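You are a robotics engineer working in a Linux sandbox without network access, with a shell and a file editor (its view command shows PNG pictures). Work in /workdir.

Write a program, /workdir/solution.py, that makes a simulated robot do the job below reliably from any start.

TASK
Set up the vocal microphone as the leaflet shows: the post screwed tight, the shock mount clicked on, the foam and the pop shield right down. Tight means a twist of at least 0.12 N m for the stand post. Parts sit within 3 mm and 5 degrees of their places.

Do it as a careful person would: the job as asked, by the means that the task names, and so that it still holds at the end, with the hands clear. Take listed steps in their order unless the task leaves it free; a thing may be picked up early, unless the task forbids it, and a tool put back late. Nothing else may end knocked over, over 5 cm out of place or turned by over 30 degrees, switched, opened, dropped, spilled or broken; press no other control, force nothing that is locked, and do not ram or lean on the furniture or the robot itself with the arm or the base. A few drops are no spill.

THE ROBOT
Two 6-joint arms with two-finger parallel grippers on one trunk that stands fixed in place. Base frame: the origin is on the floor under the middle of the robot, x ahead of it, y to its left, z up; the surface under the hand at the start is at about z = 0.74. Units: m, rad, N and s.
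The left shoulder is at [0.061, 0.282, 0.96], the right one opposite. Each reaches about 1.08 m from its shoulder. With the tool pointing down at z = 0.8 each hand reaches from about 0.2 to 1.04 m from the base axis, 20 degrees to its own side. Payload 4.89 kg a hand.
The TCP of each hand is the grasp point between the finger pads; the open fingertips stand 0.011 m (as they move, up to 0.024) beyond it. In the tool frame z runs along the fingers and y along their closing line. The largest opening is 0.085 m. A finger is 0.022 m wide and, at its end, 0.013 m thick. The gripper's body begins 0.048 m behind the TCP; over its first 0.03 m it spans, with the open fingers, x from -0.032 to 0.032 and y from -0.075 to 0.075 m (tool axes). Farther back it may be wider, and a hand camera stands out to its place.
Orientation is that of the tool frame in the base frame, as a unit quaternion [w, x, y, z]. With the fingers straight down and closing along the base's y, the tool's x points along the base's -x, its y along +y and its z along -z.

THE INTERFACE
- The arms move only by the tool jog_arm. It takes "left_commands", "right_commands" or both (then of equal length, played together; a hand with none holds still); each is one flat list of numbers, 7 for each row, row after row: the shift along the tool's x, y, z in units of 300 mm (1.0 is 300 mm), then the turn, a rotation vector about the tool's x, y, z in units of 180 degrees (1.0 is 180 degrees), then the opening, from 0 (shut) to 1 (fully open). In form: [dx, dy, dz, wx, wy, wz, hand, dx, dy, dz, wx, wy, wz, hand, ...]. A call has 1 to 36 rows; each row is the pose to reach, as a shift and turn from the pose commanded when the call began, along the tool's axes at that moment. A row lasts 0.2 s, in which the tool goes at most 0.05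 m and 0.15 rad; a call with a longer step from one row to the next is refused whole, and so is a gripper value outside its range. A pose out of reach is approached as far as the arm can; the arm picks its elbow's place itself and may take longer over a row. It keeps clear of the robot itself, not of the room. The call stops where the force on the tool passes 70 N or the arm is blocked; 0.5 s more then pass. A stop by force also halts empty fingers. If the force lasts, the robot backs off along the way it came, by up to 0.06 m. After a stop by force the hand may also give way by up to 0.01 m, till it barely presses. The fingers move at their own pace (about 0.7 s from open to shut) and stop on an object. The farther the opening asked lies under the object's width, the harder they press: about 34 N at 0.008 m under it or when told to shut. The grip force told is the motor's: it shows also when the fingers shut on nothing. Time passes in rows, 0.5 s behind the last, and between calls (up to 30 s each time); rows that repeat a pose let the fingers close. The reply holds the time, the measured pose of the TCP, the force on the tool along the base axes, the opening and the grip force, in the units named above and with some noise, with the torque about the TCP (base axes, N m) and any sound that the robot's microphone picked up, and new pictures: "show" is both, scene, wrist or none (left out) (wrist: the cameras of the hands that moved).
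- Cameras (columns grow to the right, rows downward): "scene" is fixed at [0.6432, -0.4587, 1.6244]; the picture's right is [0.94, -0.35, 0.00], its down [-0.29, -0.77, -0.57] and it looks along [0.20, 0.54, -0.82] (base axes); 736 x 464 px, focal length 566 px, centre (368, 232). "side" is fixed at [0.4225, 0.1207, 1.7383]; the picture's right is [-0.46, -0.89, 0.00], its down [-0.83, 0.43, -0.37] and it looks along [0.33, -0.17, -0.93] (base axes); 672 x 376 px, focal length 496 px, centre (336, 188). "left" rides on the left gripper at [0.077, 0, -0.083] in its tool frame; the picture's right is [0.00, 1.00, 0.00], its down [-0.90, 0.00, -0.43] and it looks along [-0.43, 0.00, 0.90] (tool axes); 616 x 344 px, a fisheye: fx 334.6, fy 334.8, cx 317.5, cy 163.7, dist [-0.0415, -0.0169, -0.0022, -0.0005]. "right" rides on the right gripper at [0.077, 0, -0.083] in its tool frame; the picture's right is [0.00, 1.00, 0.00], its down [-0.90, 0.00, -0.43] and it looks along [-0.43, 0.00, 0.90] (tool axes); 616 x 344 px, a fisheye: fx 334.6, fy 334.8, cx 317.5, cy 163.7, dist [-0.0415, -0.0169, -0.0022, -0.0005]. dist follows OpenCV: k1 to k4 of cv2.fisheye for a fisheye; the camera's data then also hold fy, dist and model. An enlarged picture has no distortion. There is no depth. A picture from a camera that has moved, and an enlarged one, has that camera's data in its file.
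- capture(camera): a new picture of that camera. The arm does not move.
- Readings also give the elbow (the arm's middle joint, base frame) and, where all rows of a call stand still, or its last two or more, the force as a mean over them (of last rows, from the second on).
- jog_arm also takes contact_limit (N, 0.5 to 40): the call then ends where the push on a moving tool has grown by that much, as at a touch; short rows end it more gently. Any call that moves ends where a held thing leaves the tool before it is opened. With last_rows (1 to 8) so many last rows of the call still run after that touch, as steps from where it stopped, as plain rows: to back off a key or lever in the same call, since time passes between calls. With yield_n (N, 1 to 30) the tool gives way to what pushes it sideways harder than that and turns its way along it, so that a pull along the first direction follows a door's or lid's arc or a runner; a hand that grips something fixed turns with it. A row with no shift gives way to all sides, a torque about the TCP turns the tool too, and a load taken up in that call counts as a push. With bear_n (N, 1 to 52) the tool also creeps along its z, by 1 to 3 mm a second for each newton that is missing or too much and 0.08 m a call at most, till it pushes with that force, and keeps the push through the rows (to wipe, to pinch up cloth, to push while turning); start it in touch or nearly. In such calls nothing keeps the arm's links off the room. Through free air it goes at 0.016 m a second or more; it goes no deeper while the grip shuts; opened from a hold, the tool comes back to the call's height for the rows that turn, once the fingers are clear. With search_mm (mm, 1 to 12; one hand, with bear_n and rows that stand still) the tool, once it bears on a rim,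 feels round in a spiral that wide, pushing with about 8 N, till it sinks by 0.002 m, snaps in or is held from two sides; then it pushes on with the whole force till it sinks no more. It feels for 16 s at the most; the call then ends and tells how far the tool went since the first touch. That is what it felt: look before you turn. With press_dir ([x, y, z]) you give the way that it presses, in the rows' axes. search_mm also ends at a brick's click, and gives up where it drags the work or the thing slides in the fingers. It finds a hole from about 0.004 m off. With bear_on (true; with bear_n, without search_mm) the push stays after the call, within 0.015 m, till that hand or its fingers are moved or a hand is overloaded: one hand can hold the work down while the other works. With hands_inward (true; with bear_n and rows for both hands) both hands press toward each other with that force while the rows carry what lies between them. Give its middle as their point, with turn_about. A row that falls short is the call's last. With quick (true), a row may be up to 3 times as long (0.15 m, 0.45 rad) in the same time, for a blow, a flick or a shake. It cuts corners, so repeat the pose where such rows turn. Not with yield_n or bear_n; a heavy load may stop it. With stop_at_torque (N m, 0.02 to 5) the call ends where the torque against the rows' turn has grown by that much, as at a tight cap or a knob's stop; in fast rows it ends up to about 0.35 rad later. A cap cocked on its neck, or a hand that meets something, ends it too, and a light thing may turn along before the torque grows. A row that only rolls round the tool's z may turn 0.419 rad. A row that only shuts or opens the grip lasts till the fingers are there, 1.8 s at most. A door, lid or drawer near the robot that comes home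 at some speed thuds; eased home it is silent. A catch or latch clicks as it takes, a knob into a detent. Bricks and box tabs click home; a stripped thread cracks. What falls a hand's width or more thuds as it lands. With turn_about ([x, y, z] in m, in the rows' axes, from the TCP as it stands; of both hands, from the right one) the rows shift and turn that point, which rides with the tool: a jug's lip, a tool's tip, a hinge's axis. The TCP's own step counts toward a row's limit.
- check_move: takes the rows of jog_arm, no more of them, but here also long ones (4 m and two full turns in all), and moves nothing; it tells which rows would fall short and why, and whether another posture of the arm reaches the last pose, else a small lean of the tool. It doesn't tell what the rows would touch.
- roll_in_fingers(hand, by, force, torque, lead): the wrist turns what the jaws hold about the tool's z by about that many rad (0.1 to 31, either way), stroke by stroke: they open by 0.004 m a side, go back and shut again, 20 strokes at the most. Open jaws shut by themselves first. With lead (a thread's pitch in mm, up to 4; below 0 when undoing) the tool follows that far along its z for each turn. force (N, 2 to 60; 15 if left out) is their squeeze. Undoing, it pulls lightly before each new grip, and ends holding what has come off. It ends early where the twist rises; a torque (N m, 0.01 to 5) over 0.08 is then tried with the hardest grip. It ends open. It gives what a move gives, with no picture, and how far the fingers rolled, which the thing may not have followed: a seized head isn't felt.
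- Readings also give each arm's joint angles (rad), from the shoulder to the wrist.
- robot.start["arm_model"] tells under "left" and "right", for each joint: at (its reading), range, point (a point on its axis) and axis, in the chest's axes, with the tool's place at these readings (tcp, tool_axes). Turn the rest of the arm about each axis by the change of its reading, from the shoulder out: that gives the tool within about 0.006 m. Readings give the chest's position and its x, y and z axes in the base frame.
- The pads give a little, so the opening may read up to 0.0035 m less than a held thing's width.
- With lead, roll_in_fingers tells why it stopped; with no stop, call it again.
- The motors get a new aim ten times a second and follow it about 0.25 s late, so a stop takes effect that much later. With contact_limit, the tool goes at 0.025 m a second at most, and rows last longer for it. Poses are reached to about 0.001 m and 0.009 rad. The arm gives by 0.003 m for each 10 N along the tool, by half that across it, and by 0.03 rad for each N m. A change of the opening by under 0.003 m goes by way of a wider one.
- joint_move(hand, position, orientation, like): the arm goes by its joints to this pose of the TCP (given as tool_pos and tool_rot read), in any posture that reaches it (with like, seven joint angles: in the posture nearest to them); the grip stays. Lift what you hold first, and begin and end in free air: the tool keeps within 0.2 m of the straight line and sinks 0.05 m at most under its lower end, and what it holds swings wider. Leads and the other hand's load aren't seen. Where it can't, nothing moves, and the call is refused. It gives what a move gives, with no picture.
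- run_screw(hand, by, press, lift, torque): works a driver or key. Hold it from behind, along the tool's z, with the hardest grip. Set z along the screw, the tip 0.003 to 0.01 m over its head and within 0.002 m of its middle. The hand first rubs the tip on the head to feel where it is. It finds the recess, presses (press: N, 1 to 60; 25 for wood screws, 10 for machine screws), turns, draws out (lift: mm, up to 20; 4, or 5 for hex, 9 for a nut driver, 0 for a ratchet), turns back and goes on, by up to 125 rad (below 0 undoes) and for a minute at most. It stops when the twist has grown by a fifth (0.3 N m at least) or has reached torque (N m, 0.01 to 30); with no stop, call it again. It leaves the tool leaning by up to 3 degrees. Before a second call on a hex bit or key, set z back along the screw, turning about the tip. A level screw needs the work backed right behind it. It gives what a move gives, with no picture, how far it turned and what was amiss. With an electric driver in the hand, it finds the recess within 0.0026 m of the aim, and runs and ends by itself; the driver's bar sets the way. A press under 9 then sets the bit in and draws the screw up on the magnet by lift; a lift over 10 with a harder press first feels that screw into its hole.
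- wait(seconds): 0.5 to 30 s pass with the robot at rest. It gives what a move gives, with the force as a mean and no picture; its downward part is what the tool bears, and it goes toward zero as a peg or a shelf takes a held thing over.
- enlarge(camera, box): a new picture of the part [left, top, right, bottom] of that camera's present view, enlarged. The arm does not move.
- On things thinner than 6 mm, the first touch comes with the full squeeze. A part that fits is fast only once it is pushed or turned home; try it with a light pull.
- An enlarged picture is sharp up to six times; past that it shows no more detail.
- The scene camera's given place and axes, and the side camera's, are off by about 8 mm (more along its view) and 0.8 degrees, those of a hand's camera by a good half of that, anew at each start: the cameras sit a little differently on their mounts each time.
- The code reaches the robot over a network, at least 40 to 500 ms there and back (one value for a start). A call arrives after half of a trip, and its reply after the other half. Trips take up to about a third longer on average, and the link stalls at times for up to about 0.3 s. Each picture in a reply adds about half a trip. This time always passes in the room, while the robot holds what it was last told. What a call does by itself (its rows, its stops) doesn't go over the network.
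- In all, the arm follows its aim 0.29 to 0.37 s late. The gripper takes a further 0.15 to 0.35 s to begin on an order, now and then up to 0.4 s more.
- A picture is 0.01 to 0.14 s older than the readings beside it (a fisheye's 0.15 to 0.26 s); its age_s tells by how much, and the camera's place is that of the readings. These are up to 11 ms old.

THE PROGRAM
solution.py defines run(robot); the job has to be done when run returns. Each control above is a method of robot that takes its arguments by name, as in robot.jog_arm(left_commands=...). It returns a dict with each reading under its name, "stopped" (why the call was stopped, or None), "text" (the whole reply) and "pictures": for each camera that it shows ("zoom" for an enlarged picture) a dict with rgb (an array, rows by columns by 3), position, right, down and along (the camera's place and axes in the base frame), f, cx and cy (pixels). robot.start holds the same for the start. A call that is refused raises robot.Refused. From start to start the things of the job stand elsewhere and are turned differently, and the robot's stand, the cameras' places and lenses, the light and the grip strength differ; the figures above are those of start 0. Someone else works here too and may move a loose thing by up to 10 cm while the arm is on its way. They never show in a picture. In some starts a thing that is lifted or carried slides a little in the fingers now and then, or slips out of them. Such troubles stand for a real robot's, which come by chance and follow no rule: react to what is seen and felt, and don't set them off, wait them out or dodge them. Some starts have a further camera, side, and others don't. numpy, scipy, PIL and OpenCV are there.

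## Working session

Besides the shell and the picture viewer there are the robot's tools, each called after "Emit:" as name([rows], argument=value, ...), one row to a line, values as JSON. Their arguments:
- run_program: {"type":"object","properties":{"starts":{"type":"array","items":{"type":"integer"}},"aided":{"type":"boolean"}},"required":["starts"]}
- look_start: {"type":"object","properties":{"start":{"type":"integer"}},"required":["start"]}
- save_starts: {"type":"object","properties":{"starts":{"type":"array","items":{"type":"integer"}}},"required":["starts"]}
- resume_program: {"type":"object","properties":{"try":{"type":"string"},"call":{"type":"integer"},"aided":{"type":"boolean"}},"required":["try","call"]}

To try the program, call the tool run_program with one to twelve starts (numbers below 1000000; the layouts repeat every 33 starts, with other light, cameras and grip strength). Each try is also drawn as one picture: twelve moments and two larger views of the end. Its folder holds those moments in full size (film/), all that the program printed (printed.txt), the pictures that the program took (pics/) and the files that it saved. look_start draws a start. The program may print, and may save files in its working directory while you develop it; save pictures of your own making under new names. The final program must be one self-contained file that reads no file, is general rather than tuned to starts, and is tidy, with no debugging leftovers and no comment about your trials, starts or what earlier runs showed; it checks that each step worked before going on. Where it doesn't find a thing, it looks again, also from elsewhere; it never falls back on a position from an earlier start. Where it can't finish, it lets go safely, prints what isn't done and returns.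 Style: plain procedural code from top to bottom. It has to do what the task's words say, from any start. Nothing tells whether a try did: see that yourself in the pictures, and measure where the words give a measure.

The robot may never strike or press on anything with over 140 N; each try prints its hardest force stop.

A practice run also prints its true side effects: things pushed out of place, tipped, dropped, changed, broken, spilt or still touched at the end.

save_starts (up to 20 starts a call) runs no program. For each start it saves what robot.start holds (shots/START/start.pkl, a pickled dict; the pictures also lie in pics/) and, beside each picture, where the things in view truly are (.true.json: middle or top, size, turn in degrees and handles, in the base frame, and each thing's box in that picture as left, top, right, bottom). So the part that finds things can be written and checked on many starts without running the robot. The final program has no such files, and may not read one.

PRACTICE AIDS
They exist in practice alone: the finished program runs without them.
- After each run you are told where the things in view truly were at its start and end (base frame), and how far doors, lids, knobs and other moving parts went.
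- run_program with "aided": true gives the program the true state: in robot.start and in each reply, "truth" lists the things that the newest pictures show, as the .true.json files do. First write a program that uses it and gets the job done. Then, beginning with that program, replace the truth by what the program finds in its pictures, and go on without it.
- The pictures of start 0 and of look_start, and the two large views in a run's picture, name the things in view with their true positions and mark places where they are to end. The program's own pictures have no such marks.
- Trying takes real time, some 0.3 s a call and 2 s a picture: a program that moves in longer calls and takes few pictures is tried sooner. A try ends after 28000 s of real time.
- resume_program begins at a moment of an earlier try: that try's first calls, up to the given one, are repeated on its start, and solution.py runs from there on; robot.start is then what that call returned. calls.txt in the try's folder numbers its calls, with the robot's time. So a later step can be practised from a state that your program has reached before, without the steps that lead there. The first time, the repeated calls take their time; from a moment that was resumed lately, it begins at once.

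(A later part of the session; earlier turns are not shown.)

```bash
cd /workdir && cat src/a_head.py src/b_shapes.py src/c_arm.py src/d_see.py
```

```text
"""Sets up the vocal microphone: post, shock mount, microphone, foam and pop shield.

The hand cameras are calibrated on the grid of the work board, and the parts are found by
matching their shapes to the pictures. For each part one hand works while the other watches.
"""
from itertools import combinations, product
from types import SimpleNamespace

import cv2
import numpy as np
from numpy.linalg import inv, norm
from scipy import ndimage
from scipy.spatial import cKDTree
from scipy.spatial.distance import cdist
from scipy.spatial.transform import Rotation

MM = 0.001
DEGREE = np.pi / 180
UP = np.array([0.0, 0.0, 1.0])
TABLE_TOP, BOARD_TOP = 0.740, 0.752
BOARD_HALF = np.array([0.175, 0.180])
GRID_PITCH = 0.05
WORK_LOW, WORK_HIGH = np.array([0.46, -0.48]), np.array([1.10, 0.54])


class Trouble(Exception):
    """A step did not go as planned."""


# ---------------------------------------------------------------- frames

def unit(v):
    return v / np.maximum(norm(v, axis=-1, keepdims=True), 1e-12)


def frame_of(position=(0, 0, 0), axes=np.eye(3)):
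    frame = np.eye(4)
    frame[:3, :3], frame[:3, 3] = axes, position
    return frame


def motion(shift=(0, 0, 0), turn=(0, 0, 0)):
    return frame_of(shift, cv2.Rodrigues(np.array(turn, float))[0])


def spun(angle):
    return motion(turn=UP * angle)


def raised(frame, height):
    return frame_of(UP * height) @ frame


def backed(frame, distance):
    return frame @ frame_of(-UP * distance)


def turn_of(frame):
    return Rotation.from_matrix(frame[:3, :3]).as_rotvec()


def tilt_of(frame):
    return np.arccos(np.clip(frame[2, 2], -1, 1))


def along_axis(position, axis):
    """A frame with the given z axis, whose x axis points as far up as it can."""
    x = UP - axis * axis[2] if abs(axis[2]) < 0.9999 else np.array([1.0, 0, 0]) - axis * axis[0]
    return frame_of(position, np.c_[unit(x), np.cross(axis, unit(x)), axis])


def to_world(frame, points):
    return points @ frame[:3, :3].T + frame[:3, 3]


def to_local(frame, points):
    return (points - frame[:3, 3]) @ frame[:3, :3]


def lattice(*ranges):
    return np.stack(np.meshgrid(*ranges, indexing='ij'), -1)



def directions(count):
    """Directions spread evenly over the sphere."""
    z = 1 - 2 * (np.arange(count) + 0.5) / count
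    angle = np.arange(count) * np.pi * (3 - np.sqrt(5))
    return np.c_[np.sqrt(1 - z * z) * np.cos(angle), np.sqrt(1 - z * z) * np.sin(angle), z]


def level_directions(count):
    angle = np.arange(count) * 2 * np.pi / count
    return np.c_[np.cos(angle), np.sin(angle), 0 * angle]

# ---------------------------------------------------------------- shapes

def turned(outline, creases=(), frame=np.eye(4)):
    """A solid of revolution from its (radius, height) outline in mm, bottom first.
    The corners numbered in creases show as lines."""
    outline = np.array(outline, float)
    radius, low, high = outline[:, 0].max(), outline[:, 1].min(), outline[:, 1].max()
    section = np.float32(np.r_[outline, outline[::-1] * [-1, 1]])
    depth = [[-cv2.pointPolygonTest(section, (r, z), True) for r in np.arange(radius + 30)]
             for z in np.arange(low - 30, high + 30)]
    return SimpleNamespace(outline=outline * MM, creases=creases, depth=np.array(depth) * MM,
                           low=(low - 30) * MM, frame=frame, middle=UP * (low + high) / 2 * MM,
                           half=np.array([radius, radius, (high - low) / 2]) * MM)


def block(middle, size):
    """A box, in mm."""
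    return SimpleNamespace(outline=None, frame=frame_of(np.array(middle) * MM), middle=np.zeros(3),
                           half=np.array(size) * MM / 2)


def placed(shape, frame):
    return [SimpleNamespace(**{**vars(piece), 'frame': frame @ piece.frame}) for piece in shape]


def corners_of(piece):
    if piece.outline is None:
        return to_world(piece.frame, lattice(*[(-1, 1)] * 3).reshape(-1, 3) * piece.half)
    return to_world(piece.frame, np.concatenate([r * level_directions(16) + z * UP for r, z in piece.outline]))


def distance_to(shape, points):
    """The signed distance from each point to the surface of a list of pieces."""
    result = np.ones(points.shape[:-1])
    for piece in shape:
        local = to_local(piece.frame, points)
        if piece.outline is None:
            over = np.abs(local) - piece.half
            gap = norm(np.maximum(over, 0), axis=-1) + np.minimum(over.max(-1), 0)
        else:
            row, col = (local[..., 2] - piece.low) / MM, np.hypot(local[..., 0], local[..., 1]) / MM
            i, j = np.clip(row, 0, len(piece.depth) - 1), np.minimum(col, piece.depth.shape[1] - 1)
            gap = ndimage.map_coordinates(piece.depth, [i, j], order=1) + np.hypot(row - i, col - j) * MM
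        result = np.minimum(result, gap)
    return result


def surface_points(shape, spacing=5 * MM):
    points = [np.zeros((0, 3))]
    for piece in shape:
        grid = lattice(*(np.linspace(-h, h, int(2 * h / spacing) + 2) for h in piece.half)).reshape(-1, 3)
        grid = to_world(piece.frame, grid + piece.middle)
        points.append(grid[np.abs(distance_to([piece], grid)) <= spacing / 2])
    return np.concatenate(points)


def ray_gap(shape, points, eye, start=1.5 * MM):
    """How closely the line from each point to the eye passes the shape; below zero it runs through it."""
    sight, length = unit(eye - points), norm(eye - points, axis=1)
    gap = np.ones(len(points))
    for piece in shape:
        radius, offset = norm(piece.half) + 3 * MM, to_world(piece.frame, piece.middle) - points
        nearest = (offset * sight).sum(1)
        near = (norm(offset - sight * nearest[:, None], axis=1) < radius) & (nearest + radius > start)
        if near.any():
            first = np.maximum(nearest[near] - radius, start)
            steps = np.linspace(first, np.minimum(nearest[near] + radius, length[near]), 32)
            samples = points[near] + sight[near] * steps[..., None]
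            gap[near] = np.minimum(gap[near], distance_to([piece], samples).min(0))
    return gap


def line_points(a, b, spacing):
    count = max(1, round(norm(b - a) / spacing))
    return a + np.outer((np.arange(count) + 0.5) / count, b - a), np.tile(unit(b - a), (count, 1))


def piece_lines(piece, eye, spacing):
    """Points and tangents of the lines that a piece may show to the eye, in its own frame."""
    if piece.outline is None:
        corners = np.unique(lattice(*[(-1, 1)] * 3).reshape(-1, 3) * piece.half + 0.0, axis=0)
        return [line_points(a, b, spacing) for a, b in combinations(corners, 2) if (a != b).sum() == 1]
    outline, lines = piece.outline, []
    normals = unit(np.diff(outline, axis=0)[:, ::-1] * [1, -1])
    bearing = np.arctan2(eye[1], eye[0])
    # A face of the outline looks at the eye where slope * cos(angle) exceeds its level.
    slope, level = normals[:, 0] * np.hypot(*eye[:2]), (normals * (outline[:-1] - [0, eye[2]])).sum(1)
    for k, (radius, height) in enumerate(outline[:-1]):
        if abs(level[k]) < slope[k]:
            for angle in bearing + np.arccos(level[k] / slope[k]) * np.array([-1, 1]):
                a, b = (np.array([r * np.cos(angle), r * np.sin(angle), z]) for r, z in outline[k:k + 2])
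                lines.append(line_points(a, b, spacing))
        if radius > 0:
            angles = np.linspace(0, 2 * np.pi, max(12, round(2 * np.pi * radius / spacing)), endpoint=False)
            before, after = (slope[face] * np.cos(angles) > level[face] for face in (k - 1, k))
            angles = bearing + angles[before | after if k in piece.creases else before != after]
            c, s = np.cos(angles), np.sin(angles)
            lines.append((np.c_[radius * c, radius * s, height + 0 * c], np.c_[-s, c, 0 * c]))
    return lines


def visible_edges(shape, eye, spacing):
    """The edge points of a shape that the eye sees, and their normals across the line of sight."""
    points, tangents = [], []
    for piece in shape:
        for p, t in piece_lines(piece, to_local(piece.frame, eye), spacing):
            points.append(to_world(piece.frame, p))
            tangents.append(t @ piece.frame[:3, :3].T)
    points = np.concatenate(points)
    across = np.cross(np.concatenate(tangents), unit(eye - points))
    seen = (norm(across, axis=1) > 0.15) & (ray_gap(shape, points, eye) > -0.3 * MM)
    return points[seen], unit(across[seen])


# ---------------------------------------------------------------- the parts
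#
# tint, tint_at: the kind of surface a part shows, and at what height. mark: a piece that tells its spin.
# sure: the share of its edges that the pictures must confirm. on, seat: what it goes on, and where.
# depth: how far it slides to get there. push: the force for that. top: where fingertips press it home.

def grip(height, width, pitches, stand_offs, facing=0, cost=0):
    """A way to hold a part: across its axis at a height, the tool pitched from straight down that axis."""
    return SimpleNamespace(height=height * MM, width=width * MM, pitches=np.array(pitches) * DEGREE,
                           stand_offs=np.array(stand_offs) * MM, facing=facing * DEGREE, cost=cost)


BASE = SimpleNamespace(
    name='base', tint='dark', tint_at=0.012, sure=0.6, on=None,
    shape=[turned([(0, 0), (70, 0), (70, 8), (68, 10.5), (55, 14), (35, 18.5), (14, 21), (4.6, 21), (4.6, 32),
                   (3.8, 33), (0, 33)], creases=(9,)),
           block((-57, 0, 24.9), (15.5, 23, 17.8)), block((-57, 0, 33.8), (5.8, 11.8, 0))],
    mark=turned([(0, 16), (9.5, 16), (9.5, 34), (0, 34)], creases=(2,), frame=frame_of((-0.057, 0, 0))))
POST = SimpleNamespace(
    name='post', tint='metal', tint_at=0.038, sure=0.5, mark=None,
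    shape=[turned([(0, 0), (11, 0), (11, 16), (8, 19), (8, 60), (4.9, 60), (4.9, 74.5), (3.6, 76), (0, 76)],
                  creases=(4,))],
    on=BASE, seat=frame_of((0, 0, 0.021)), depth=0.012, push=6, top=None,
    grips=[grip(46, 16, [0], [0]), grip(42, 16, range(30, 136, 15), [0, 8, 16], cost=1)])
MOUNT = SimpleNamespace(
    name='shock mount', tint='dark', tint_at=0.035, sure=0.55, mark=None,
    shape=[turned([(0, 0), (12, 0), (12, 18), (23, 21), (23, 31), (29.5, 31), (29.5, 43), (23, 43), (23, 52),
                   (19.5, 52), (19.5, 24), (0, 24)])],
    on=POST, seat=frame_of((0, 0, 0.06)), depth=0.016, push=18, top=(0.052, 0.03),
    grips=[grip(37, 59, range(0, 151, 15), [2, 9])])
MIC = SimpleNamespace(
    name='microphone', tint='dark', tint_at=0.1, sure=0.55, mark=None,
    shape=[turned([(0, 0), (17, 0), (19, 2), (19, 57), (19, 62), (19, 78), (19, 112), (16.5, 120), (11, 124.5),
                   (0, 125.5)], creases=(3, 4, 5))],
    on=MOUNT, seat=frame_of((0, 0, 0.0232)), depth=0.028, push=6, top=(0.1255, 0.0),
    grips=[grip(95, 38, [0, 15, 30], [0]), grip(66, 38, range(45, 136, 15), [0, 8, 13])])
FOAM = SimpleNamespace(
    name='foam', tint='orange', tint_at=0.035, sure=0.6, mark=None,
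    shape=[turned([(0, 55), (19.5, 55), (19.5, 0), (28, 0), (28, 55.5), (26.3, 61.5), (21, 66), (11, 68.3), (0, 69)],
                  creases=(2,))],
    on=MIC, seat=frame_of((0, 0, 0.071)), depth=0.055, push=6, top=(0.069, 0.0),
    grips=[grip(38, 56, range(0, 151, 15), [2, 9])])
NECK = turned([(0, 60), (3, 60), (3, 144), (0, 144)])
SHIELD = SimpleNamespace(
    name='pop shield', tint='dark', tint_at=0.0, sure=0.55, mark=NECK,
    shape=[turned([(0, -1), (35, -1), (35, -4), (40, -4), (40, 4), (35, 4), (35, 1), (0, 1)],
                  frame=motion((0, 0, 0.184), (0, np.pi / 2, 0))),
           NECK, block((0, 0, 41.8), (12.6, 15.4, 39.4)), block((0, 0, 11), (4, 11, 22))],
    on=BASE, seat=frame_of((-0.057, 0, 0.016)), depth=0.018, push=6, top=None,
    grips=[grip(184, 8, range(0, 91, 15), [35], facing=90), grip(46, 16, [60, 75, 90], [8, 19], cost=3),
           grip(46, 13.5, [60, 75, 90], [8, 19], facing=90, cost=3)])
SHIELD_HOLDER = [block((0, 0, 10.5), (26, 32, 21))]
PARTS = [BASE, SHIELD, FOAM, MIC, MOUNT, POST]
STEPS = [POST, MOUNT, MIC, FOAM, SHIELD]

# ---------------------------------------------------------------- the arms

SIDE = dict(left=1, right=-1)
OTHER = dict(left='right', right='left')
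UPPER_ARM, FOREARM, WRIST_SIDE, WRIST_STEP, WRIST_TO_TCP = 0.425, 0.3922, 0.1333, 0.0997, 0.2417
JOINT_LOW = np.array([-1.5, -0.9, 0.3, -0.6, 0.45, -2.9])
JOINT_HIGH = np.array([1.5, 1.7, 2.5, 4.2, 2.7, 2.9])
FULL_OPENING = 0.085
CAMERA_AT = np.array([0.077, 0, -0.083])
HOUSING = [block((0, 0, -72), (44, 156, 48)), block((0, 68, -42), (32, 18, 16)), block((0, -68, -42), (32, 18, 16)),
           turned([(0, -240), (40, -240), (40, -85), (32, -55), (0, -55)]), block((-45, 0, -107), (24, 44, 40))]
CAMERA_BOX = [block((70, 0, -103), (64, 46, 50))]
# No hand goes where the robot's trunk is, or where the amplifier may stand on its right.
KEEP_OUT = [block((0, 0, 1000), (320, 2000, 2000)), block((300, -900, 600), (640, 560, 1200))]


def cross(a, b):
    return np.array([a[1] * b[2] - a[2] * b[1], a[2] * b[0] - a[0] * b[2], a[0] * b[1] - a[1] * b[0]])


def shoulder_of(hand):
    return np.array([0.06, 0.42 * SIDE[hand], 0.96])


def joints_for(hand, tool):
    """Pan, lift, elbow, wrist pitch, wrist yaw and roll for a tool pose, elbow up;
    an elbow angle of zero means out of reach."""
    x, y, z = tool[:3, :3].T
    wrist = tool[:3, 3] - WRIST_TO_TCP * z - shoulder_of(hand)
    pan = np.arctan2(wrist[1], wrist[0]) + SIDE[hand] * np.arcsin(min(1, WRIST_SIDE / norm(wrist[:2])))
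    out, across = np.array([np.cos(pan), np.sin(pan), 0]), np.array([-np.sin(pan), np.cos(pan), 0])
    step = unit(cross(z, across))
    wrist = wrist - WRIST_STEP * step
    span = np.hypot(wrist @ out, wrist[2])
    elbow = np.arccos(np.clip((span ** 2 - UPPER_ARM ** 2 - FOREARM ** 2) / (2 * UPPER_ARM * FOREARM), -1, 1))
    lift = np.arctan2(wrist @ out, wrist[2]) - np.arctan2(FOREARM * np.sin(elbow), UPPER_ARM + FOREARM * np.cos(elbow))
    pitch = np.arctan2(step[2], step @ out) + lift + elbow
    return np.array([pan, lift, elbow, pitch, np.arccos(np.clip(z @ across, -1, 1)), np.arctan2(step @ y, -step @ x)])


def arm_chain(hand, joints):
    """The tool pose for joint angles, and the corners of the arm from the shoulder to the wrist."""
    pan, lift, elbow, pitch, yaw, roll = joints
    out, across = np.array([np.cos(pan), np.sin(pan), 0]), np.array([-np.sin(pan), np.cos(pan), 0])
    shoulder, inward = shoulder_of(hand), -SIDE[hand] * WRIST_SIDE * across
    bend = shoulder + UPPER_ARM * (np.sin(lift) * out + np.cos(lift) * UP)
    end = bend + FOREARM * (np.sin(lift + elbow) * out + np.cos(lift + elbow) * UP)
    step = np.cos(pitch - lift - elbow) * out + np.sin(pitch - lift - elbow) * UP
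    wrist = end + inward + WRIST_STEP * step
    z = np.cos(yaw) * across + np.sin(yaw) * cross(across, step)
    x = np.sin(roll) * cross(step, z) - np.cos(roll) * step
    tool = frame_of(wrist + WRIST_TO_TCP * z, np.array([x, cross(z, x), z]).T)
    return tool, np.array([shoulder + inward, bend + inward, bend, end, end + inward, wrist])


def joint_margin(joints):
    return min((joints - JOINT_LOW).min(), (JOINT_HIGH - joints).min())


def arm_balls(corners):
    """Centres of balls of 7 cm radius that cover an arm's links."""
    return np.concatenate([np.linspace(a, b, int(norm(b - a) / 0.06) + 2)[1:] for a, b in zip(corners, corners[1:])])


def tip_reach(opening):
    """How far the fingertips stand beyond the TCP."""
    return 0.024 - 0.013 * (opening / FULL_OPENING) ** 2


def fingers(opening):
    side, tip = opening / 2 / MM, tip_reach(opening) / MM
    return [piece for sign in (1, -1) for piece in (block((0, sign * (side + 6.5), tip - 22), (22, 13, 44)),
                                                    block((0, sign * (side + 17), tip - 54), (38, 32, 24)))]


# ---------------------------------------------------------------- pictures

def make_view(picture, hand, blockers):
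    """A hand camera's picture with its pose as told, and a mask of where the robot's hands don't cover it."""
    axes = Rotation.from_matrix(np.c_[picture['right'], picture['down'], picture['along']]).as_matrix()
    told, rgb = frame_of(picture['position'], axes), np.asarray(picture['rgb'], np.uint8)
    view = SimpleNamespace(hand=hand, told=told, frame=told, focal=picture['f'], blockers=blockers, rgb=rgb,
                           centre=np.array([picture['cx'], picture['cy']]) - 0.5,
                           tone=np.log(rgb.astype(np.float32) + 20), mask=np.ones(rgb.shape[:2], np.float32))
    for corners in map(corners_of, blockers):
        if to_local(told, corners)[:, 2].min() > 0.01:
            cv2.fillConvexPoly(view.mask, cv2.convexHull(project(view, corners).astype(np.int32)), 0)
    view.mask = cv2.erode(view.mask, np.ones((9, 9), np.uint8))
    return view


def project(view, points):
    local = to_local(view.frame, points)
    return (view.centre + view.focal * local[..., :2] / np.maximum(local[..., 2:], 1e-3)).astype(np.float32)


def in_picture(view, pixels, border=2):
    return ((pixels > border) & (pixels < np.array(view.rgb.shape[1::-1]) - 1 - border)).all(-1)


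def sample(image, pixels):
    flat = pixels.reshape(-1, 2)
    padded = np.resize(flat, (len(flat) // 4096 + 1, 4096, 2))
    values = cv2.remap(image, padded, None, cv2.INTER_LINEAR, borderMode=cv2.BORDER_CONSTANT)
    return values.reshape(-1, *image.shape[2:])[:len(flat)].reshape(*pixels.shape[:-1], *image.shape[2:])


def best_peaks(profiles, weights=1):
    """The place (with its fraction) and the height of the best local maximum in each row."""
    middle = profiles[:, 1:-1]
    peaks = (middle >= profiles[:, :-2]) & (middle > profiles[:, 2:])
    rows, k = np.arange(len(profiles)), (middle * peaks * weights).argmax(1) + 1
    before, top, after = (profiles[rows, k + d] for d in (-1, 0, 1))
    fraction = np.clip(0.5 * (before - after) / np.minimum(before - 2 * top + after, -1e-9), -0.5, 0.5)
    return k + fraction, top * peaks[rows, k - 1]


# ---------------------------------------------------------------- calibration on the board

def find_board(views):
    """The board's rough pose: the rectangle that is bluer than the wood around it."""
    step = 4 * MM
    plane = lattice(*(np.arange(a, b, step) for a, b in zip(WORK_LOW, WORK_HIGH)), [BOARD_TOP])[:, :, 0]
    total, count = 0, 1e-3
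    for view in views:
        pixels = project(view, plane)
        seen = sample(view.mask, pixels)
        total = total + seen * np.clip(sample(view.tone[..., 2] - view.tone[..., 0], pixels), -0.5, 0.1)
        count = count + seen
    blue = np.where(count > 0.5, total / count, -0.4).astype(np.float32)
    patch, found = lattice(*[np.arange(-72, 73) * step] * 2, [0])[:, :, 0], []
    for yaw in np.arange(-44, 45, 2) * DEGREE:
        beyond = (np.abs(to_local(spun(yaw), patch)[..., :2]) - BOARD_HALF).max(-1)
        kernel = np.where(beyond < 0, 1.0 * (beyond > -0.03), -0.85 * (beyond < 0.03))
        score = cv2.filter2D(blue, -1, kernel / np.abs(kernel).sum(), borderType=cv2.BORDER_REPLICATE)
        found.append((score.max(), yaw, score.argmax()))
    _, yaw, place = max(found)
    return motion(plane.reshape(-1, 3)[place], UP * yaw)


def grid_offsets(view, ridges, board, reach):
    """Points on the board's grid lines, their normals, and how far off the picture shows the lines."""
    marks = lattice(np.arange(-3, 4) * GRID_PITCH, np.arange(-0.1625, 0.17, 0.025), [0]).reshape(-1, 3)
    points = to_world(board, np.r_[marks, marks[:, [1, 0, 2]]])
    across = np.repeat(board[:3, :2].T, len(marks), axis=0)
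    lengthwise = np.cross(across, UP)
    offsets = np.arange(-reach, reach, 0.3 * MM)
    pixels = project(view, points[:, None, None] + across[:, None, None] * offsets[:, None, None]
                     + lengthwise[:, None, None] * np.linspace(-0.01, 0.01, 21)[:, None])
    strips = sample(ridges, pixels)
    profiles = strips.mean(2)
    place, height = best_peaks(profiles)
    plain = (strips.std(2).max(1) < 0.016) & (profiles.min(1) > -0.014)
    good = in_picture(view, pixels).all((1, 2)) & plain & (height > 0.004) & (height < 0.028)
    normals = unit(np.cross(lengthwise, points - view.frame[:3, 3]))
    errors = (offsets[0] + place * 0.3 * MM) * (normals * across).sum(1)
    return points[good], normals[good], errors[good]


def correct(cell, view):
    view.frame = frame_of(cell.offset[view.hand]) @ view.told @ cell.mounting[view.hand]


def calibrate(cell, views):
    """Solves for the board's pose, each camera's mounting and each arm's offset.
    Returns how many stretches of grid line each camera has matched."""
    rough = find_board(views)
    ridges = []
    for view in views:
        grey = view.tone.mean(2)
        ridges.append(np.clip(cv2.GaussianBlur(grey, (0, 0), 0.8) - cv2.GaussianBlur(grey, (0, 0), 2.5), -0.03, 0.03))
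    # Unknowns: board x, y, yaw; for each hand its offset, camera shift and camera turn; the same for each view.
    spread = np.r_[0.02, 0.02, 0.05, np.tile([2, 2, 4, 5, 5, 10, 8, 8, 8], 2) * MM,
                   np.tile([0.2, 0.2, 0.2, 0.7, 0.7, 0.7], len(views)) * MM]
    first = dict(left=3, right=12)
    x = np.zeros(len(spread))

    def apply():
        cell.board = rough @ motion((x[0], x[1], 0), UP * x[2])
        for hand, i in first.items():
            cell.offset[hand], cell.mounting[hand] = x[i:i + 3], motion(x[i + 3:i + 6], x[i + 6:i + 9])
        for k, view in enumerate(views):
            correct(cell, view)
            view.frame = view.frame @ motion(*x[21 + 6 * k:27 + 6 * k].reshape(2, 3))

    for reach in np.array([16, 16, 10, 6, 4, 3, 3]) * MM:
        apply()
        rows, errors, hands = [], [], []
        for k, view in enumerate(views):
            points, normals, error = grid_offsets(view, ridges[k], cell.board, reach)
            row, i, axes = np.zeros((len(points), len(x))), first[view.hand], view.frame[:3, :3]
            camera = np.c_[normals @ axes, np.cross(points - view.frame[:3, 3], normals) @ axes]
            row[:, :2] = normals @ rough[:3, :2]
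            row[:, 2] = np.cross(points - cell.board[:3, 3], normals)[:, 2]
            row[:, i:i + 9], row[:, 21 + 6 * k:27 + 6 * k] = -np.c_[normals, camera], -camera
            rows.append(row)
            errors.append(error)
            hands += [view.hand] * len(points)
        rows, errors, step = np.concatenate(rows), np.concatenate(errors), np.zeros(len(x))
        for scale in reach / np.array([2, 4, 8, 12]):
            weighted = rows.T / (scale ** 2 + (errors - rows @ step) ** 2)
            step = np.linalg.solve(weighted @ rows + np.diag(spread ** -2), weighted @ errors - x / spread ** 2)
        x = x + step
    apply()
    matched = np.array(hands)[np.abs(errors - rows @ step) < 0.3 * MM]
    return {hand: (matched == hand).sum() for hand in SIDE}


def ground_at(cell, points):
    """The height of the table or the board under each point."""
    on_board = (np.abs(to_local(cell.board, points)[..., :2]) < BOARD_HALF).all(-1)
    return np.where(on_board, BOARD_TOP, TABLE_TOP)
```

```bash
cd /workdir && cat src/e_fit.py src/f_search.py src/g_clutter.py
```

```text
# ---------------------------------------------------------------- fitting a shape to pictures

def clear_edges(view, shape, others, spacing):
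    """The shape's edge points and normals that lie in the picture with nothing in front."""
    eye = view.frame[:3, 3]
    middle = np.mean([to_world(piece.frame, piece.middle) for piece in shape], axis=0)
    if not in_picture(view, project(view, middle), -0.3 * view.focal):
        return np.zeros((0, 3)), np.zeros((0, 3))
    points, normals = visible_edges(shape, eye, spacing)
    clear = in_picture(view, project(view, points), 8)
    clear[clear] = ray_gap(view.blockers + others, points[clear], eye, 3 * MM) > 1.5 * MM
    return points[clear], normals[clear]


def edge_offsets(view, points, normals, reach):
    """How far along each normal the picture shows an edge, and how plain (0 to 1) that edge is."""
    sight = points - view.frame[:3, 3]
    pixel = norm(sight, axis=1).mean() / view.focal
    step = max(0.6 * pixel, reach / 12)
    count = int(reach / step) + 5
    offsets = np.arange(-count, count + 1) * step
    aside = np.cross(normals, unit(sight)) * max(1.5 * pixel, 0.4 * MM)
    line = points[:, None] + normals[:, None] * offsets[:, None]
    strips = sample(view.tone, project(view, line + aside[:, None] * np.array([-1, 0, 1])[:, None, None, None]))
    slopes = norm(ndimage.gaussian_filter1d(strips.mean(0), 1.2, axis=1, order=1, mode='nearest'), axis=2)
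    drift = ndimage.gaussian_filter1d(norm(strips[2] - strips[0], axis=2), 1.2, axis=1, mode='nearest')
    place, height = best_peaks(slopes, np.exp(-(offsets[1:-1] / reach) ** 2))
    drift = drift[np.arange(len(place)), np.round(place).astype(int)]
    return offsets[0] + place * step, height ** 2 / (height ** 2 + (0.25 * drift) ** 2 + 0.02 ** 2)


def fit(views, shape, pose, others, pivot, spread, reach):
    """Moves a shape until its edges lie on those of the pictures. It may stray from its first
    pose by about spread (three shifts, three turns) along the axes of the pivot frame.
    Returns the pose, the share of its edges that the pictures confirm, and their number."""
    x, start, spread = np.zeros(6), pose, np.array(spread)
    for rounds, stage in enumerate(np.geomspace(reach, 1.2 * MM, 7)):
        if rounds % 3 == 0:
            edges = [(view, *clear_edges(view, placed(shape, pose), others, 3 * MM)) for view in views]
            edges = [(view, to_local(pose, p), n @ pose[:3, :3]) for view, p, n in edges if len(p) > 5]
        if not edges:
            return start, 0.0, 0
        rows, errors, weights, slack = [], [], [], []
        for view, points, normals in edges:
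            points, normals = to_world(pose, points), normals @ pose[:3, :3].T
            error, weight = edge_offsets(view, points, normals, stage)
            normals = normals @ pivot[:3, :3]
            rows.append(np.c_[normals, np.cross(to_local(pivot, points), normals)])
            errors.append(error)
            weights.append(weight)
            slack.append(np.full(len(error), 0.5 * MM + 0.5 * norm(pose[:3, 3] - view.frame[:3, 3]) / view.focal))
        rows, errors, weights, slack = map(np.concatenate, (rows, errors, weights, slack))
        step = np.zeros(6)
        for scale in stage / np.array([1.5, 3, 3]):
            weighted = rows.T * weights / (1 + ((errors - rows @ step) / scale) ** 2) ** 2 / (1.5 * MM) ** 2
            step = np.linalg.solve(weighted @ rows + np.diag(spread ** -2), weighted @ errors - x / spread ** 2)
        x = x + step
        pose = pivot @ motion(x[:3], x[3:]) @ inv(pivot) @ start
    return pose, np.mean(weights * (np.abs(errors - rows @ step) < slack)), len(errors)

# ---------------------------------------------------------------- searching for a part

FREE = [0.02, 0.02, 0.02, 0.3, 0.3, 0.3]
FLAT = [0.02, 0.02, 1e-5, 1e-5, 1e-5, 0.3]


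def add_search_maps(view):
    """Adds how well each pixel suits each kind of surface, and where edges of eight directions lie near."""
    tone, sharp = cv2.GaussianBlur(view.tone, (0, 0), 2), cv2.GaussianBlur(view.tone, (0, 0), 1)
    red, green, blue = cv2.split(tone - np.median(tone[::8, ::8], axis=(0, 1)) / 2)
    grey = tone.mean(2)
    light = grey - np.percentile(grey[::8, ::8], 75)
    neutral = np.clip((0.7 - np.ptp([red, green, blue], axis=0)) / 0.2, 0, 1)
    busy = cv2.morphologyEx(sharp.mean(2), cv2.MORPH_GRADIENT, np.ones((15, 15)))
    tints = dict(orange=np.clip((tone[..., 0] - tone[..., 1] - 0.35) / 0.2, 0, 1),
                 dark=np.clip((-light - 0.25) / 0.25, 0, 1) * neutral,
                 metal=np.clip((busy - 0.1) / 0.15, 0, 1) * np.clip((light + 1.1) / 0.3, 0, 1) * neutral)
    view.tints = {name: np.uint8(255 * np.dstack([tint * view.mask, view.mask])) for name, tint in tints.items()}
    dx, dy = (np.array(cv2.split(cv2.Sobel(sharp, -1, *order, scale=1 / 8))) for order in ((1, 0), (0, 1)))
    xx, xy, yy = (dx * dx).sum(0), (dx * dy).sum(0), (dy * dy).sum(0)
    strengths = [np.uint8(127 * ((xx * c * c + 2 * xy * c * s + yy * s * s) / (xx + yy + 0.03 ** 2)) ** 3)
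                 for c, s, _ in np.float32(level_directions(16)[:8])]
    view.edges = {}
    for radius in (2, 4):
        disc = cv2.getStructuringElement(cv2.MORPH_ELLIPSE, (2 * radius + 1, 2 * radius + 1))
        near = np.float32([cv2.dilate(strength, disc) for strength in strengths])
        view.edges[radius] = np.pad(np.int8((near - 0.6 * near.mean(0)) * view.mask), ((0, 0), (1, 1), (1, 1)))


def outline_templates(piece, count):
    """A turned piece's edge points and normals as seen from every tenth degree off its axis."""
    templates = []
    for angle in np.clip(np.arange(19) * 10, 1, 179) * DEGREE:
        eye = piece.middle + 0.4 * np.array([np.sin(angle), 0, np.cos(angle)])
        points, normals = visible_edges(placed([piece], inv(piece.frame)), eye, 2 * MM)
        pick = np.linspace(0, len(points) - 1, count).astype(int)
        templates.append(np.r_[points[pick], points[pick] + MM * normals[pick]] - piece.middle)
    return np.float32(templates)


def match(views, radius, templates, centres, axes):
    """Scores many guesses of a turned piece's centre and axis against the pictures' edges."""
    total, count, half = np.zeros(len(centres)), np.full(len(centres), 1.5), templates.shape[1] // 2
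    for view in views:
        seen, edges = sample(view.mask, project(view, centres)) > 0.5, view.edges[radius]
        for chunk in np.array_split(np.flatnonzero(seen), len(centres) // 4000 + 1):
            centre, z = np.float32(to_local(view.frame, centres[chunk])), np.float32(axes[chunk] @ view.frame[:3, :3])
            y = unit(np.cross(centre, z))
            angle = np.arccos(np.clip(-(unit(centre) * z).sum(1), -1, 1))
            local = templates[np.round(angle / (10 * DEGREE)).astype(int)] @ np.stack([np.cross(y, z), y, z], 1)
            local += centre[:, None]
            u, v = (local[..., k] / local[..., 2] * np.float32(view.focal) for k in (0, 1))
            way = np.round(np.arctan2(v[:, half:] - v[:, :half], u[:, half:] - u[:, :half]) * (8 / np.pi)).astype(int)
            col = np.clip(u[:, :half] + np.float32(view.centre[0] + 1.5), 0, edges.shape[2] - 1).astype(int)
            row = np.clip(v[:, :half] + np.float32(view.centre[1] + 1.5), 0, edges.shape[1] - 1).astype(int)
            total[chunk] += edges[way & 7, row, col].mean(1)
        count += seen
    return total / count


def guesses(cell, views, part, axes, gaps, others):
    """Centres and axes for a part's main piece at which the pictures show its colour,
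    with its lowest point within the gaps above the ground."""
    piece = part.shape[0]
    radii, heights = (piece.outline - [0, part.tint_at]).T
    drops = -(np.outer(axes[:, 2], heights) - np.outer(np.sqrt(1 - axes[:, 2] ** 2), radii)).min(1)
    levels = np.arange(TABLE_TOP + drops.min() + gaps[0], BOARD_TOP + drops.max() + gaps[1] + 5 * MM, 5 * MM)
    spots = lattice(*(np.arange(a, b, 5 * MM) for a, b in zip(WORK_LOW, WORK_HIGH)), levels).reshape(-1, 3)
    sums = sum(sample(view.tints[part.tint], project(view, spots)) / np.float32(255) for view in views)
    votes = np.minimum(sums[:, 0] / (sums[:, 1] + 1), 0.75)
    spots, votes = spots[votes > 0.55], votes[votes > 0.55]
    free = distance_to(others, spots) > 4 * MM
    spots, votes = spots[free], votes[free]
    gap = np.float32(spots[:, 2] - ground_at(cell, spots))[:, None] - np.float32(drops)
    pairs = np.flatnonzero((gap > gaps[0]) & (gap < gaps[1]))
    i, j = np.divmod(pairs[::len(pairs) // 1200000 + 1], len(axes))
    return spots[i] + axes[j] * (piece.middle[2] - part.tint_at), axes[j], votes[i]


def best_guesses(views, piece, centres, axes, votes):
    """The few best distinct guesses, each sharpened by a local search, as frames of the piece."""
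    keep = np.argsort(-match(views, 4, outline_templates(piece, 14), centres, axes) * votes)[:15000]
    centres, axes, templates = centres[keep], axes[keep], outline_templates(piece, 48)
    scores = match(views, 4, templates, centres, axes) * votes[keep]
    least, rng, frames = 0.6 * max(scores.max(), 0), np.random.default_rng(0), []
    while len(frames) < 5 and scores.max() > least:
        centre, axis = centres[scores.argmax()], axes[scores.argmax()]
        scores[(norm(centres - centre, axis=1) < 0.015) & (axes @ axis > 0.85)] = 0
        for size in (1, 0.7, 0.4, 0.25):
            shifts, leans = rng.normal(size=(2, 300, 3)) * size * (np.arange(300) > 0)[:, None]
            near, ways = centre + shifts * 2.5 * MM, unit(axis + leans * 0.08)
            local = match(views, 2, templates, near, ways)
            centre, axis = near[local.argmax()], ways[local.argmax()]
        frames.append((local.max(), along_axis(centre, axis) @ frame_of(-piece.middle)))
    frames.sort(key=lambda entry: -entry[0])
    return [frame for score, frame in frames[:3] if score > 0.75 * frames[0][0]]


def best_spin(views, part, frame):
    """The part's pose from that of its main piece: spun until its mark lies on the pictures' edges."""
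    poses = np.array([frame @ spun(angle * DEGREE) @ inv(part.shape[0].frame) for angle in range(360)])
    marks = poses @ part.mark.frame @ frame_of(part.mark.middle)
    return poses[match(views, 2, outline_templates(part.mark, 48), marks[:, :3, 3], marks[:, :3, 2]).argmax()]


def scan(views, shape, pose, others, pivot, ranges, spread):
    """Fits a shape that may have shifted along the pivot frame's x and z, and swung about its y, within three ranges."""
    lever = norm(to_local(pivot, surface_points(placed(shape, pose))), axis=1).max()
    xs, zs, swings = (np.linspace(low, high, int((high - low) / step) + 1)
                      for (low, high), step in zip(ranges, (1.5 * MM, 1.5 * MM, 2 * MM / lever)))
    shifts, scores = lattice(xs, [0], zs)[:, 0, :, None] @ pivot[:3, :3].T, np.zeros((len(swings), len(xs), len(zs)))
    for view in views:
        points, normals = clear_edges(view, placed(shape, pose), others, 4 * MM)
        ends, edges = to_local(pivot, np.array([points, points + MM * normals])), view.edges[2]
        for k, swing in enumerate(swings if len(points) > 5 else []):
            points, tips = to_world(pivot @ motion(turn=(0, swing, 0)), ends)
            way = np.round(np.arctan2(*(project(view, tips) - project(view, points)).T[::-1]) * (8 / np.pi)).astype(int)
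            pixels = np.clip(project(view, points + shifts) + 1.5, 0, np.array(edges.shape[:0:-1]) - 1).astype(int)
            scores[k] += edges[way & 7, pixels[..., 1], pixels[..., 0]].mean(-1)
    peaks = np.argwhere(scores == ndimage.maximum_filter(scores, 3))
    best = fit(views, shape, pose, others, pivot, spread, 4 * MM)
    for k, i, j in peaks[np.argsort(-scores[tuple(peaks.T)])[:3]]:
        start = pivot @ motion((xs[i], 0, zs[j]), (0, swings[k], 0)) @ inv(pivot) @ pose
        found = fit(views, shape, start, others, pivot, spread, 3 * MM)
        if found[1] > best[1] + 0.02:
            best = found
    return best


def settle(cell, views, part, pose, others, reach):
    """Fits a loose part; one that stands about upright on the ground is set quite upright."""
    pivot = pose @ frame_of(to_world(part.shape[0].frame, part.shape[0].middle))
    pose, share, count = fit(views, part.shape, pose, others, pivot, FREE, reach)
    foot = np.r_[pose[:2, 3], ground_at(cell, pose[:3, 3])]
    if part is not SHIELD and tilt_of(pose) < 4 * DEGREE and abs(pose[2, 3] - foot[2]) < 3 * MM:
        pose = motion(foot, UP * np.arctan2(pose[1, 0], pose[0, 0]))
        pose, share, count = fit(views, part.shape, pose, others, pose, FLAT, 2 * MM)
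    return pose, share, count


def search(cell, views, part, others):
    """Looks for a part all over the table: as it usually stands, lying, leaning, and on top of something."""
    piece, best, ways = part.shape[0], (None, 0.0, 0), directions(400)
    usual = (level_directions(24), (0.138, 0.150)) if part is SHIELD else (UP[None], (-3 * MM, 3 * MM))
    lying, resting = (np.abs(ways[:, 2]) < 0.25) | (np.abs(ways[:, 2]) > 0.95), (-3 * MM, 6 * MM)
    for axes, gaps in (usual, (ways[lying], resting), (ways[~lying], resting), (ways[lying], (6 * MM, 0.06))):
        centres, axes, votes = guesses(cell, views, part, axes, gaps, others)
        for frame in best_guesses(views, piece, centres, axes, votes) if len(votes) else []:
            pose = frame @ inv(piece.frame)
            if part.mark:
                pose = best_spin(views, part, fit(views, [piece], pose, others, frame, FREE, 3 * MM)[0] @ piece.frame)
            best = max(best, settle(cell, views, part, pose, others, 3 * MM), key=lambda entry: entry[1])
        if best[1] > part.sure:
            break
    return best

# ---------------------------------------------------------------- other things on the table

SYNTHESISER_HEIGHT, SHEET_HEIGHT = 0.066, 0.27


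def triangulate_features(views):
    """Points at which at least three pictures show the same feature."""
    sift, found = cv2.SIFT_create(2500, contrastThreshold=0.02), []
    for view in views:
        marks, looks = sift.detectAndCompute(cv2.cvtColor(view.rgb, cv2.COLOR_RGB2GRAY), np.uint8(view.mask))
        if marks:
            rays = np.c_[(cv2.KeyPoint_convert(marks) - view.centre) / view.focal, np.ones(len(marks))]
            found.append((view.frame[:3, 3], unit(rays) @ view.frame[:3, :3].T, unit(np.sqrt(looks))))
    points, sources = [], []
    for pair, ((eye, rays, looks), (eye2, rays2, looks2)) in enumerate(combinations(found, 2)):
        aside = np.abs(unit(np.cross(rays, eye2 - eye)) @ rays2.T)
        likeness = np.where(aside < 0.004, looks @ looks2.T, 0)
        i, j = np.arange(len(rays)), likeness.argmax(1)
        normals = np.cross(rays, rays2[j])
        depth = (np.cross(eye2 - eye, rays2[j]) * normals).sum(1) / (normals * normals).sum(1)
        good = (likeness[i, j] > 0.88) & (likeness.argmax(0)[j] == i) & (norm(normals, axis=1) > 0.15) & (depth > 0.1)
        points.append((eye + rays * depth[:, None])[good])
        sources += [pair] * good.sum()
    points, sources = np.concatenate(points), np.array(sources)
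    return points[[len(set(sources[near])) >= 3 for near in cKDTree(points).query_ball_point(points, 3 * MM)]]


def thinned(points, spacing):
    return points[np.unique(np.round(points / spacing), axis=0, return_index=True)[1]]


def covered_table(cell, views):
    """Points on top of the things over patches where no picture shows the bare table."""
    step = 5 * MM
    plane = lattice(np.arange(cell.board[0, 3] - BOARD_HALF[0], 1.2, step), np.arange(-0.62, 0.62, step), [TABLE_TOP])[:, :, 0]
    beyond = (np.abs(to_local(cell.board, plane)[..., :2]) - BOARD_HALF).max(-1)
    bare, count = 0, 0
    for view in views:
        pixels = project(view, plane)
        seen, tone = sample(view.mask, pixels) > 0.99, sample(cv2.GaussianBlur(view.tone, (0, 0), 2), pixels)
        rim = seen & (beyond > 0.01) & (beyond < 0.06)
        if rim.sum() > 200:
            tone = tone - np.median(tone[rim], axis=0)
            bare = bare + (seen & (np.ptp(tone, axis=2) < 0.16) & (np.abs(tone.mean(2)) < 0.45))
            count = count + seen
    by_part = np.any([distance_to(standing_shapes(cell), plane + UP * height) < 0.022 for height in (0.01, 0.04, 0.07)], 0)
    covered = ndimage.binary_closing((bare <= 0.2 * count) & (beyond > 0.01) & ~by_part, np.ones((2, 2)))
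    covered = ndimage.binary_opening(covered, np.ones((7, 7)))
    # Beside the board stands the synthesiser; behind it stand sheets that lean back.
    behind = covered & (plane[..., 0] > cell.board[0, 3] + BOARD_HALF[0])
    heights = np.where(behind, np.minimum(2.2 * step * np.cumsum(behind, axis=0), SHEET_HEIGHT), SYNTHESISER_HEIGHT)
    return plane[covered] + np.outer(heights[covered], UP)


def find_clutter(cell, views):
    """Points that fill the things which are no parts of the job, and the board's edge."""
    points = thinned(triangulate_features(views), 8 * MM)
    height = points[:, 2] - ground_at(cell, points)
    keep = (height > 5 * MM) & (height < 0.3) & (distance_to(standing_shapes(cell), points) > 0.012)
    points, low = points[keep], height[keep] < 0.015
    bodies = points[~low][(cdist(points[~low], points[~low]) < 0.06).sum(1) >= 4]
    i, j = np.nonzero(cdist(bodies, bodies) < 0.1)
    tops = thinned(np.r_[np.linspace(bodies[i], bodies[j], 7).reshape(-1, 3), covered_table(cell, views)], 0.01)
    columns = np.linspace(tops, tops * [1, 1, 0] + UP * TABLE_TOP, 15).reshape(-1, 3)
    corners = to_world(cell.board, np.c_[BOARD_HALF * [[1, 1], [1, -1], [-1, -1], [-1, 1]], np.zeros(4)])
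    rim = np.linspace(corners, np.roll(corners, 1, 0), 60).reshape(-1, 3)
    return np.concatenate([points[low], tops, thinned(columns, 0.02), rim])
```

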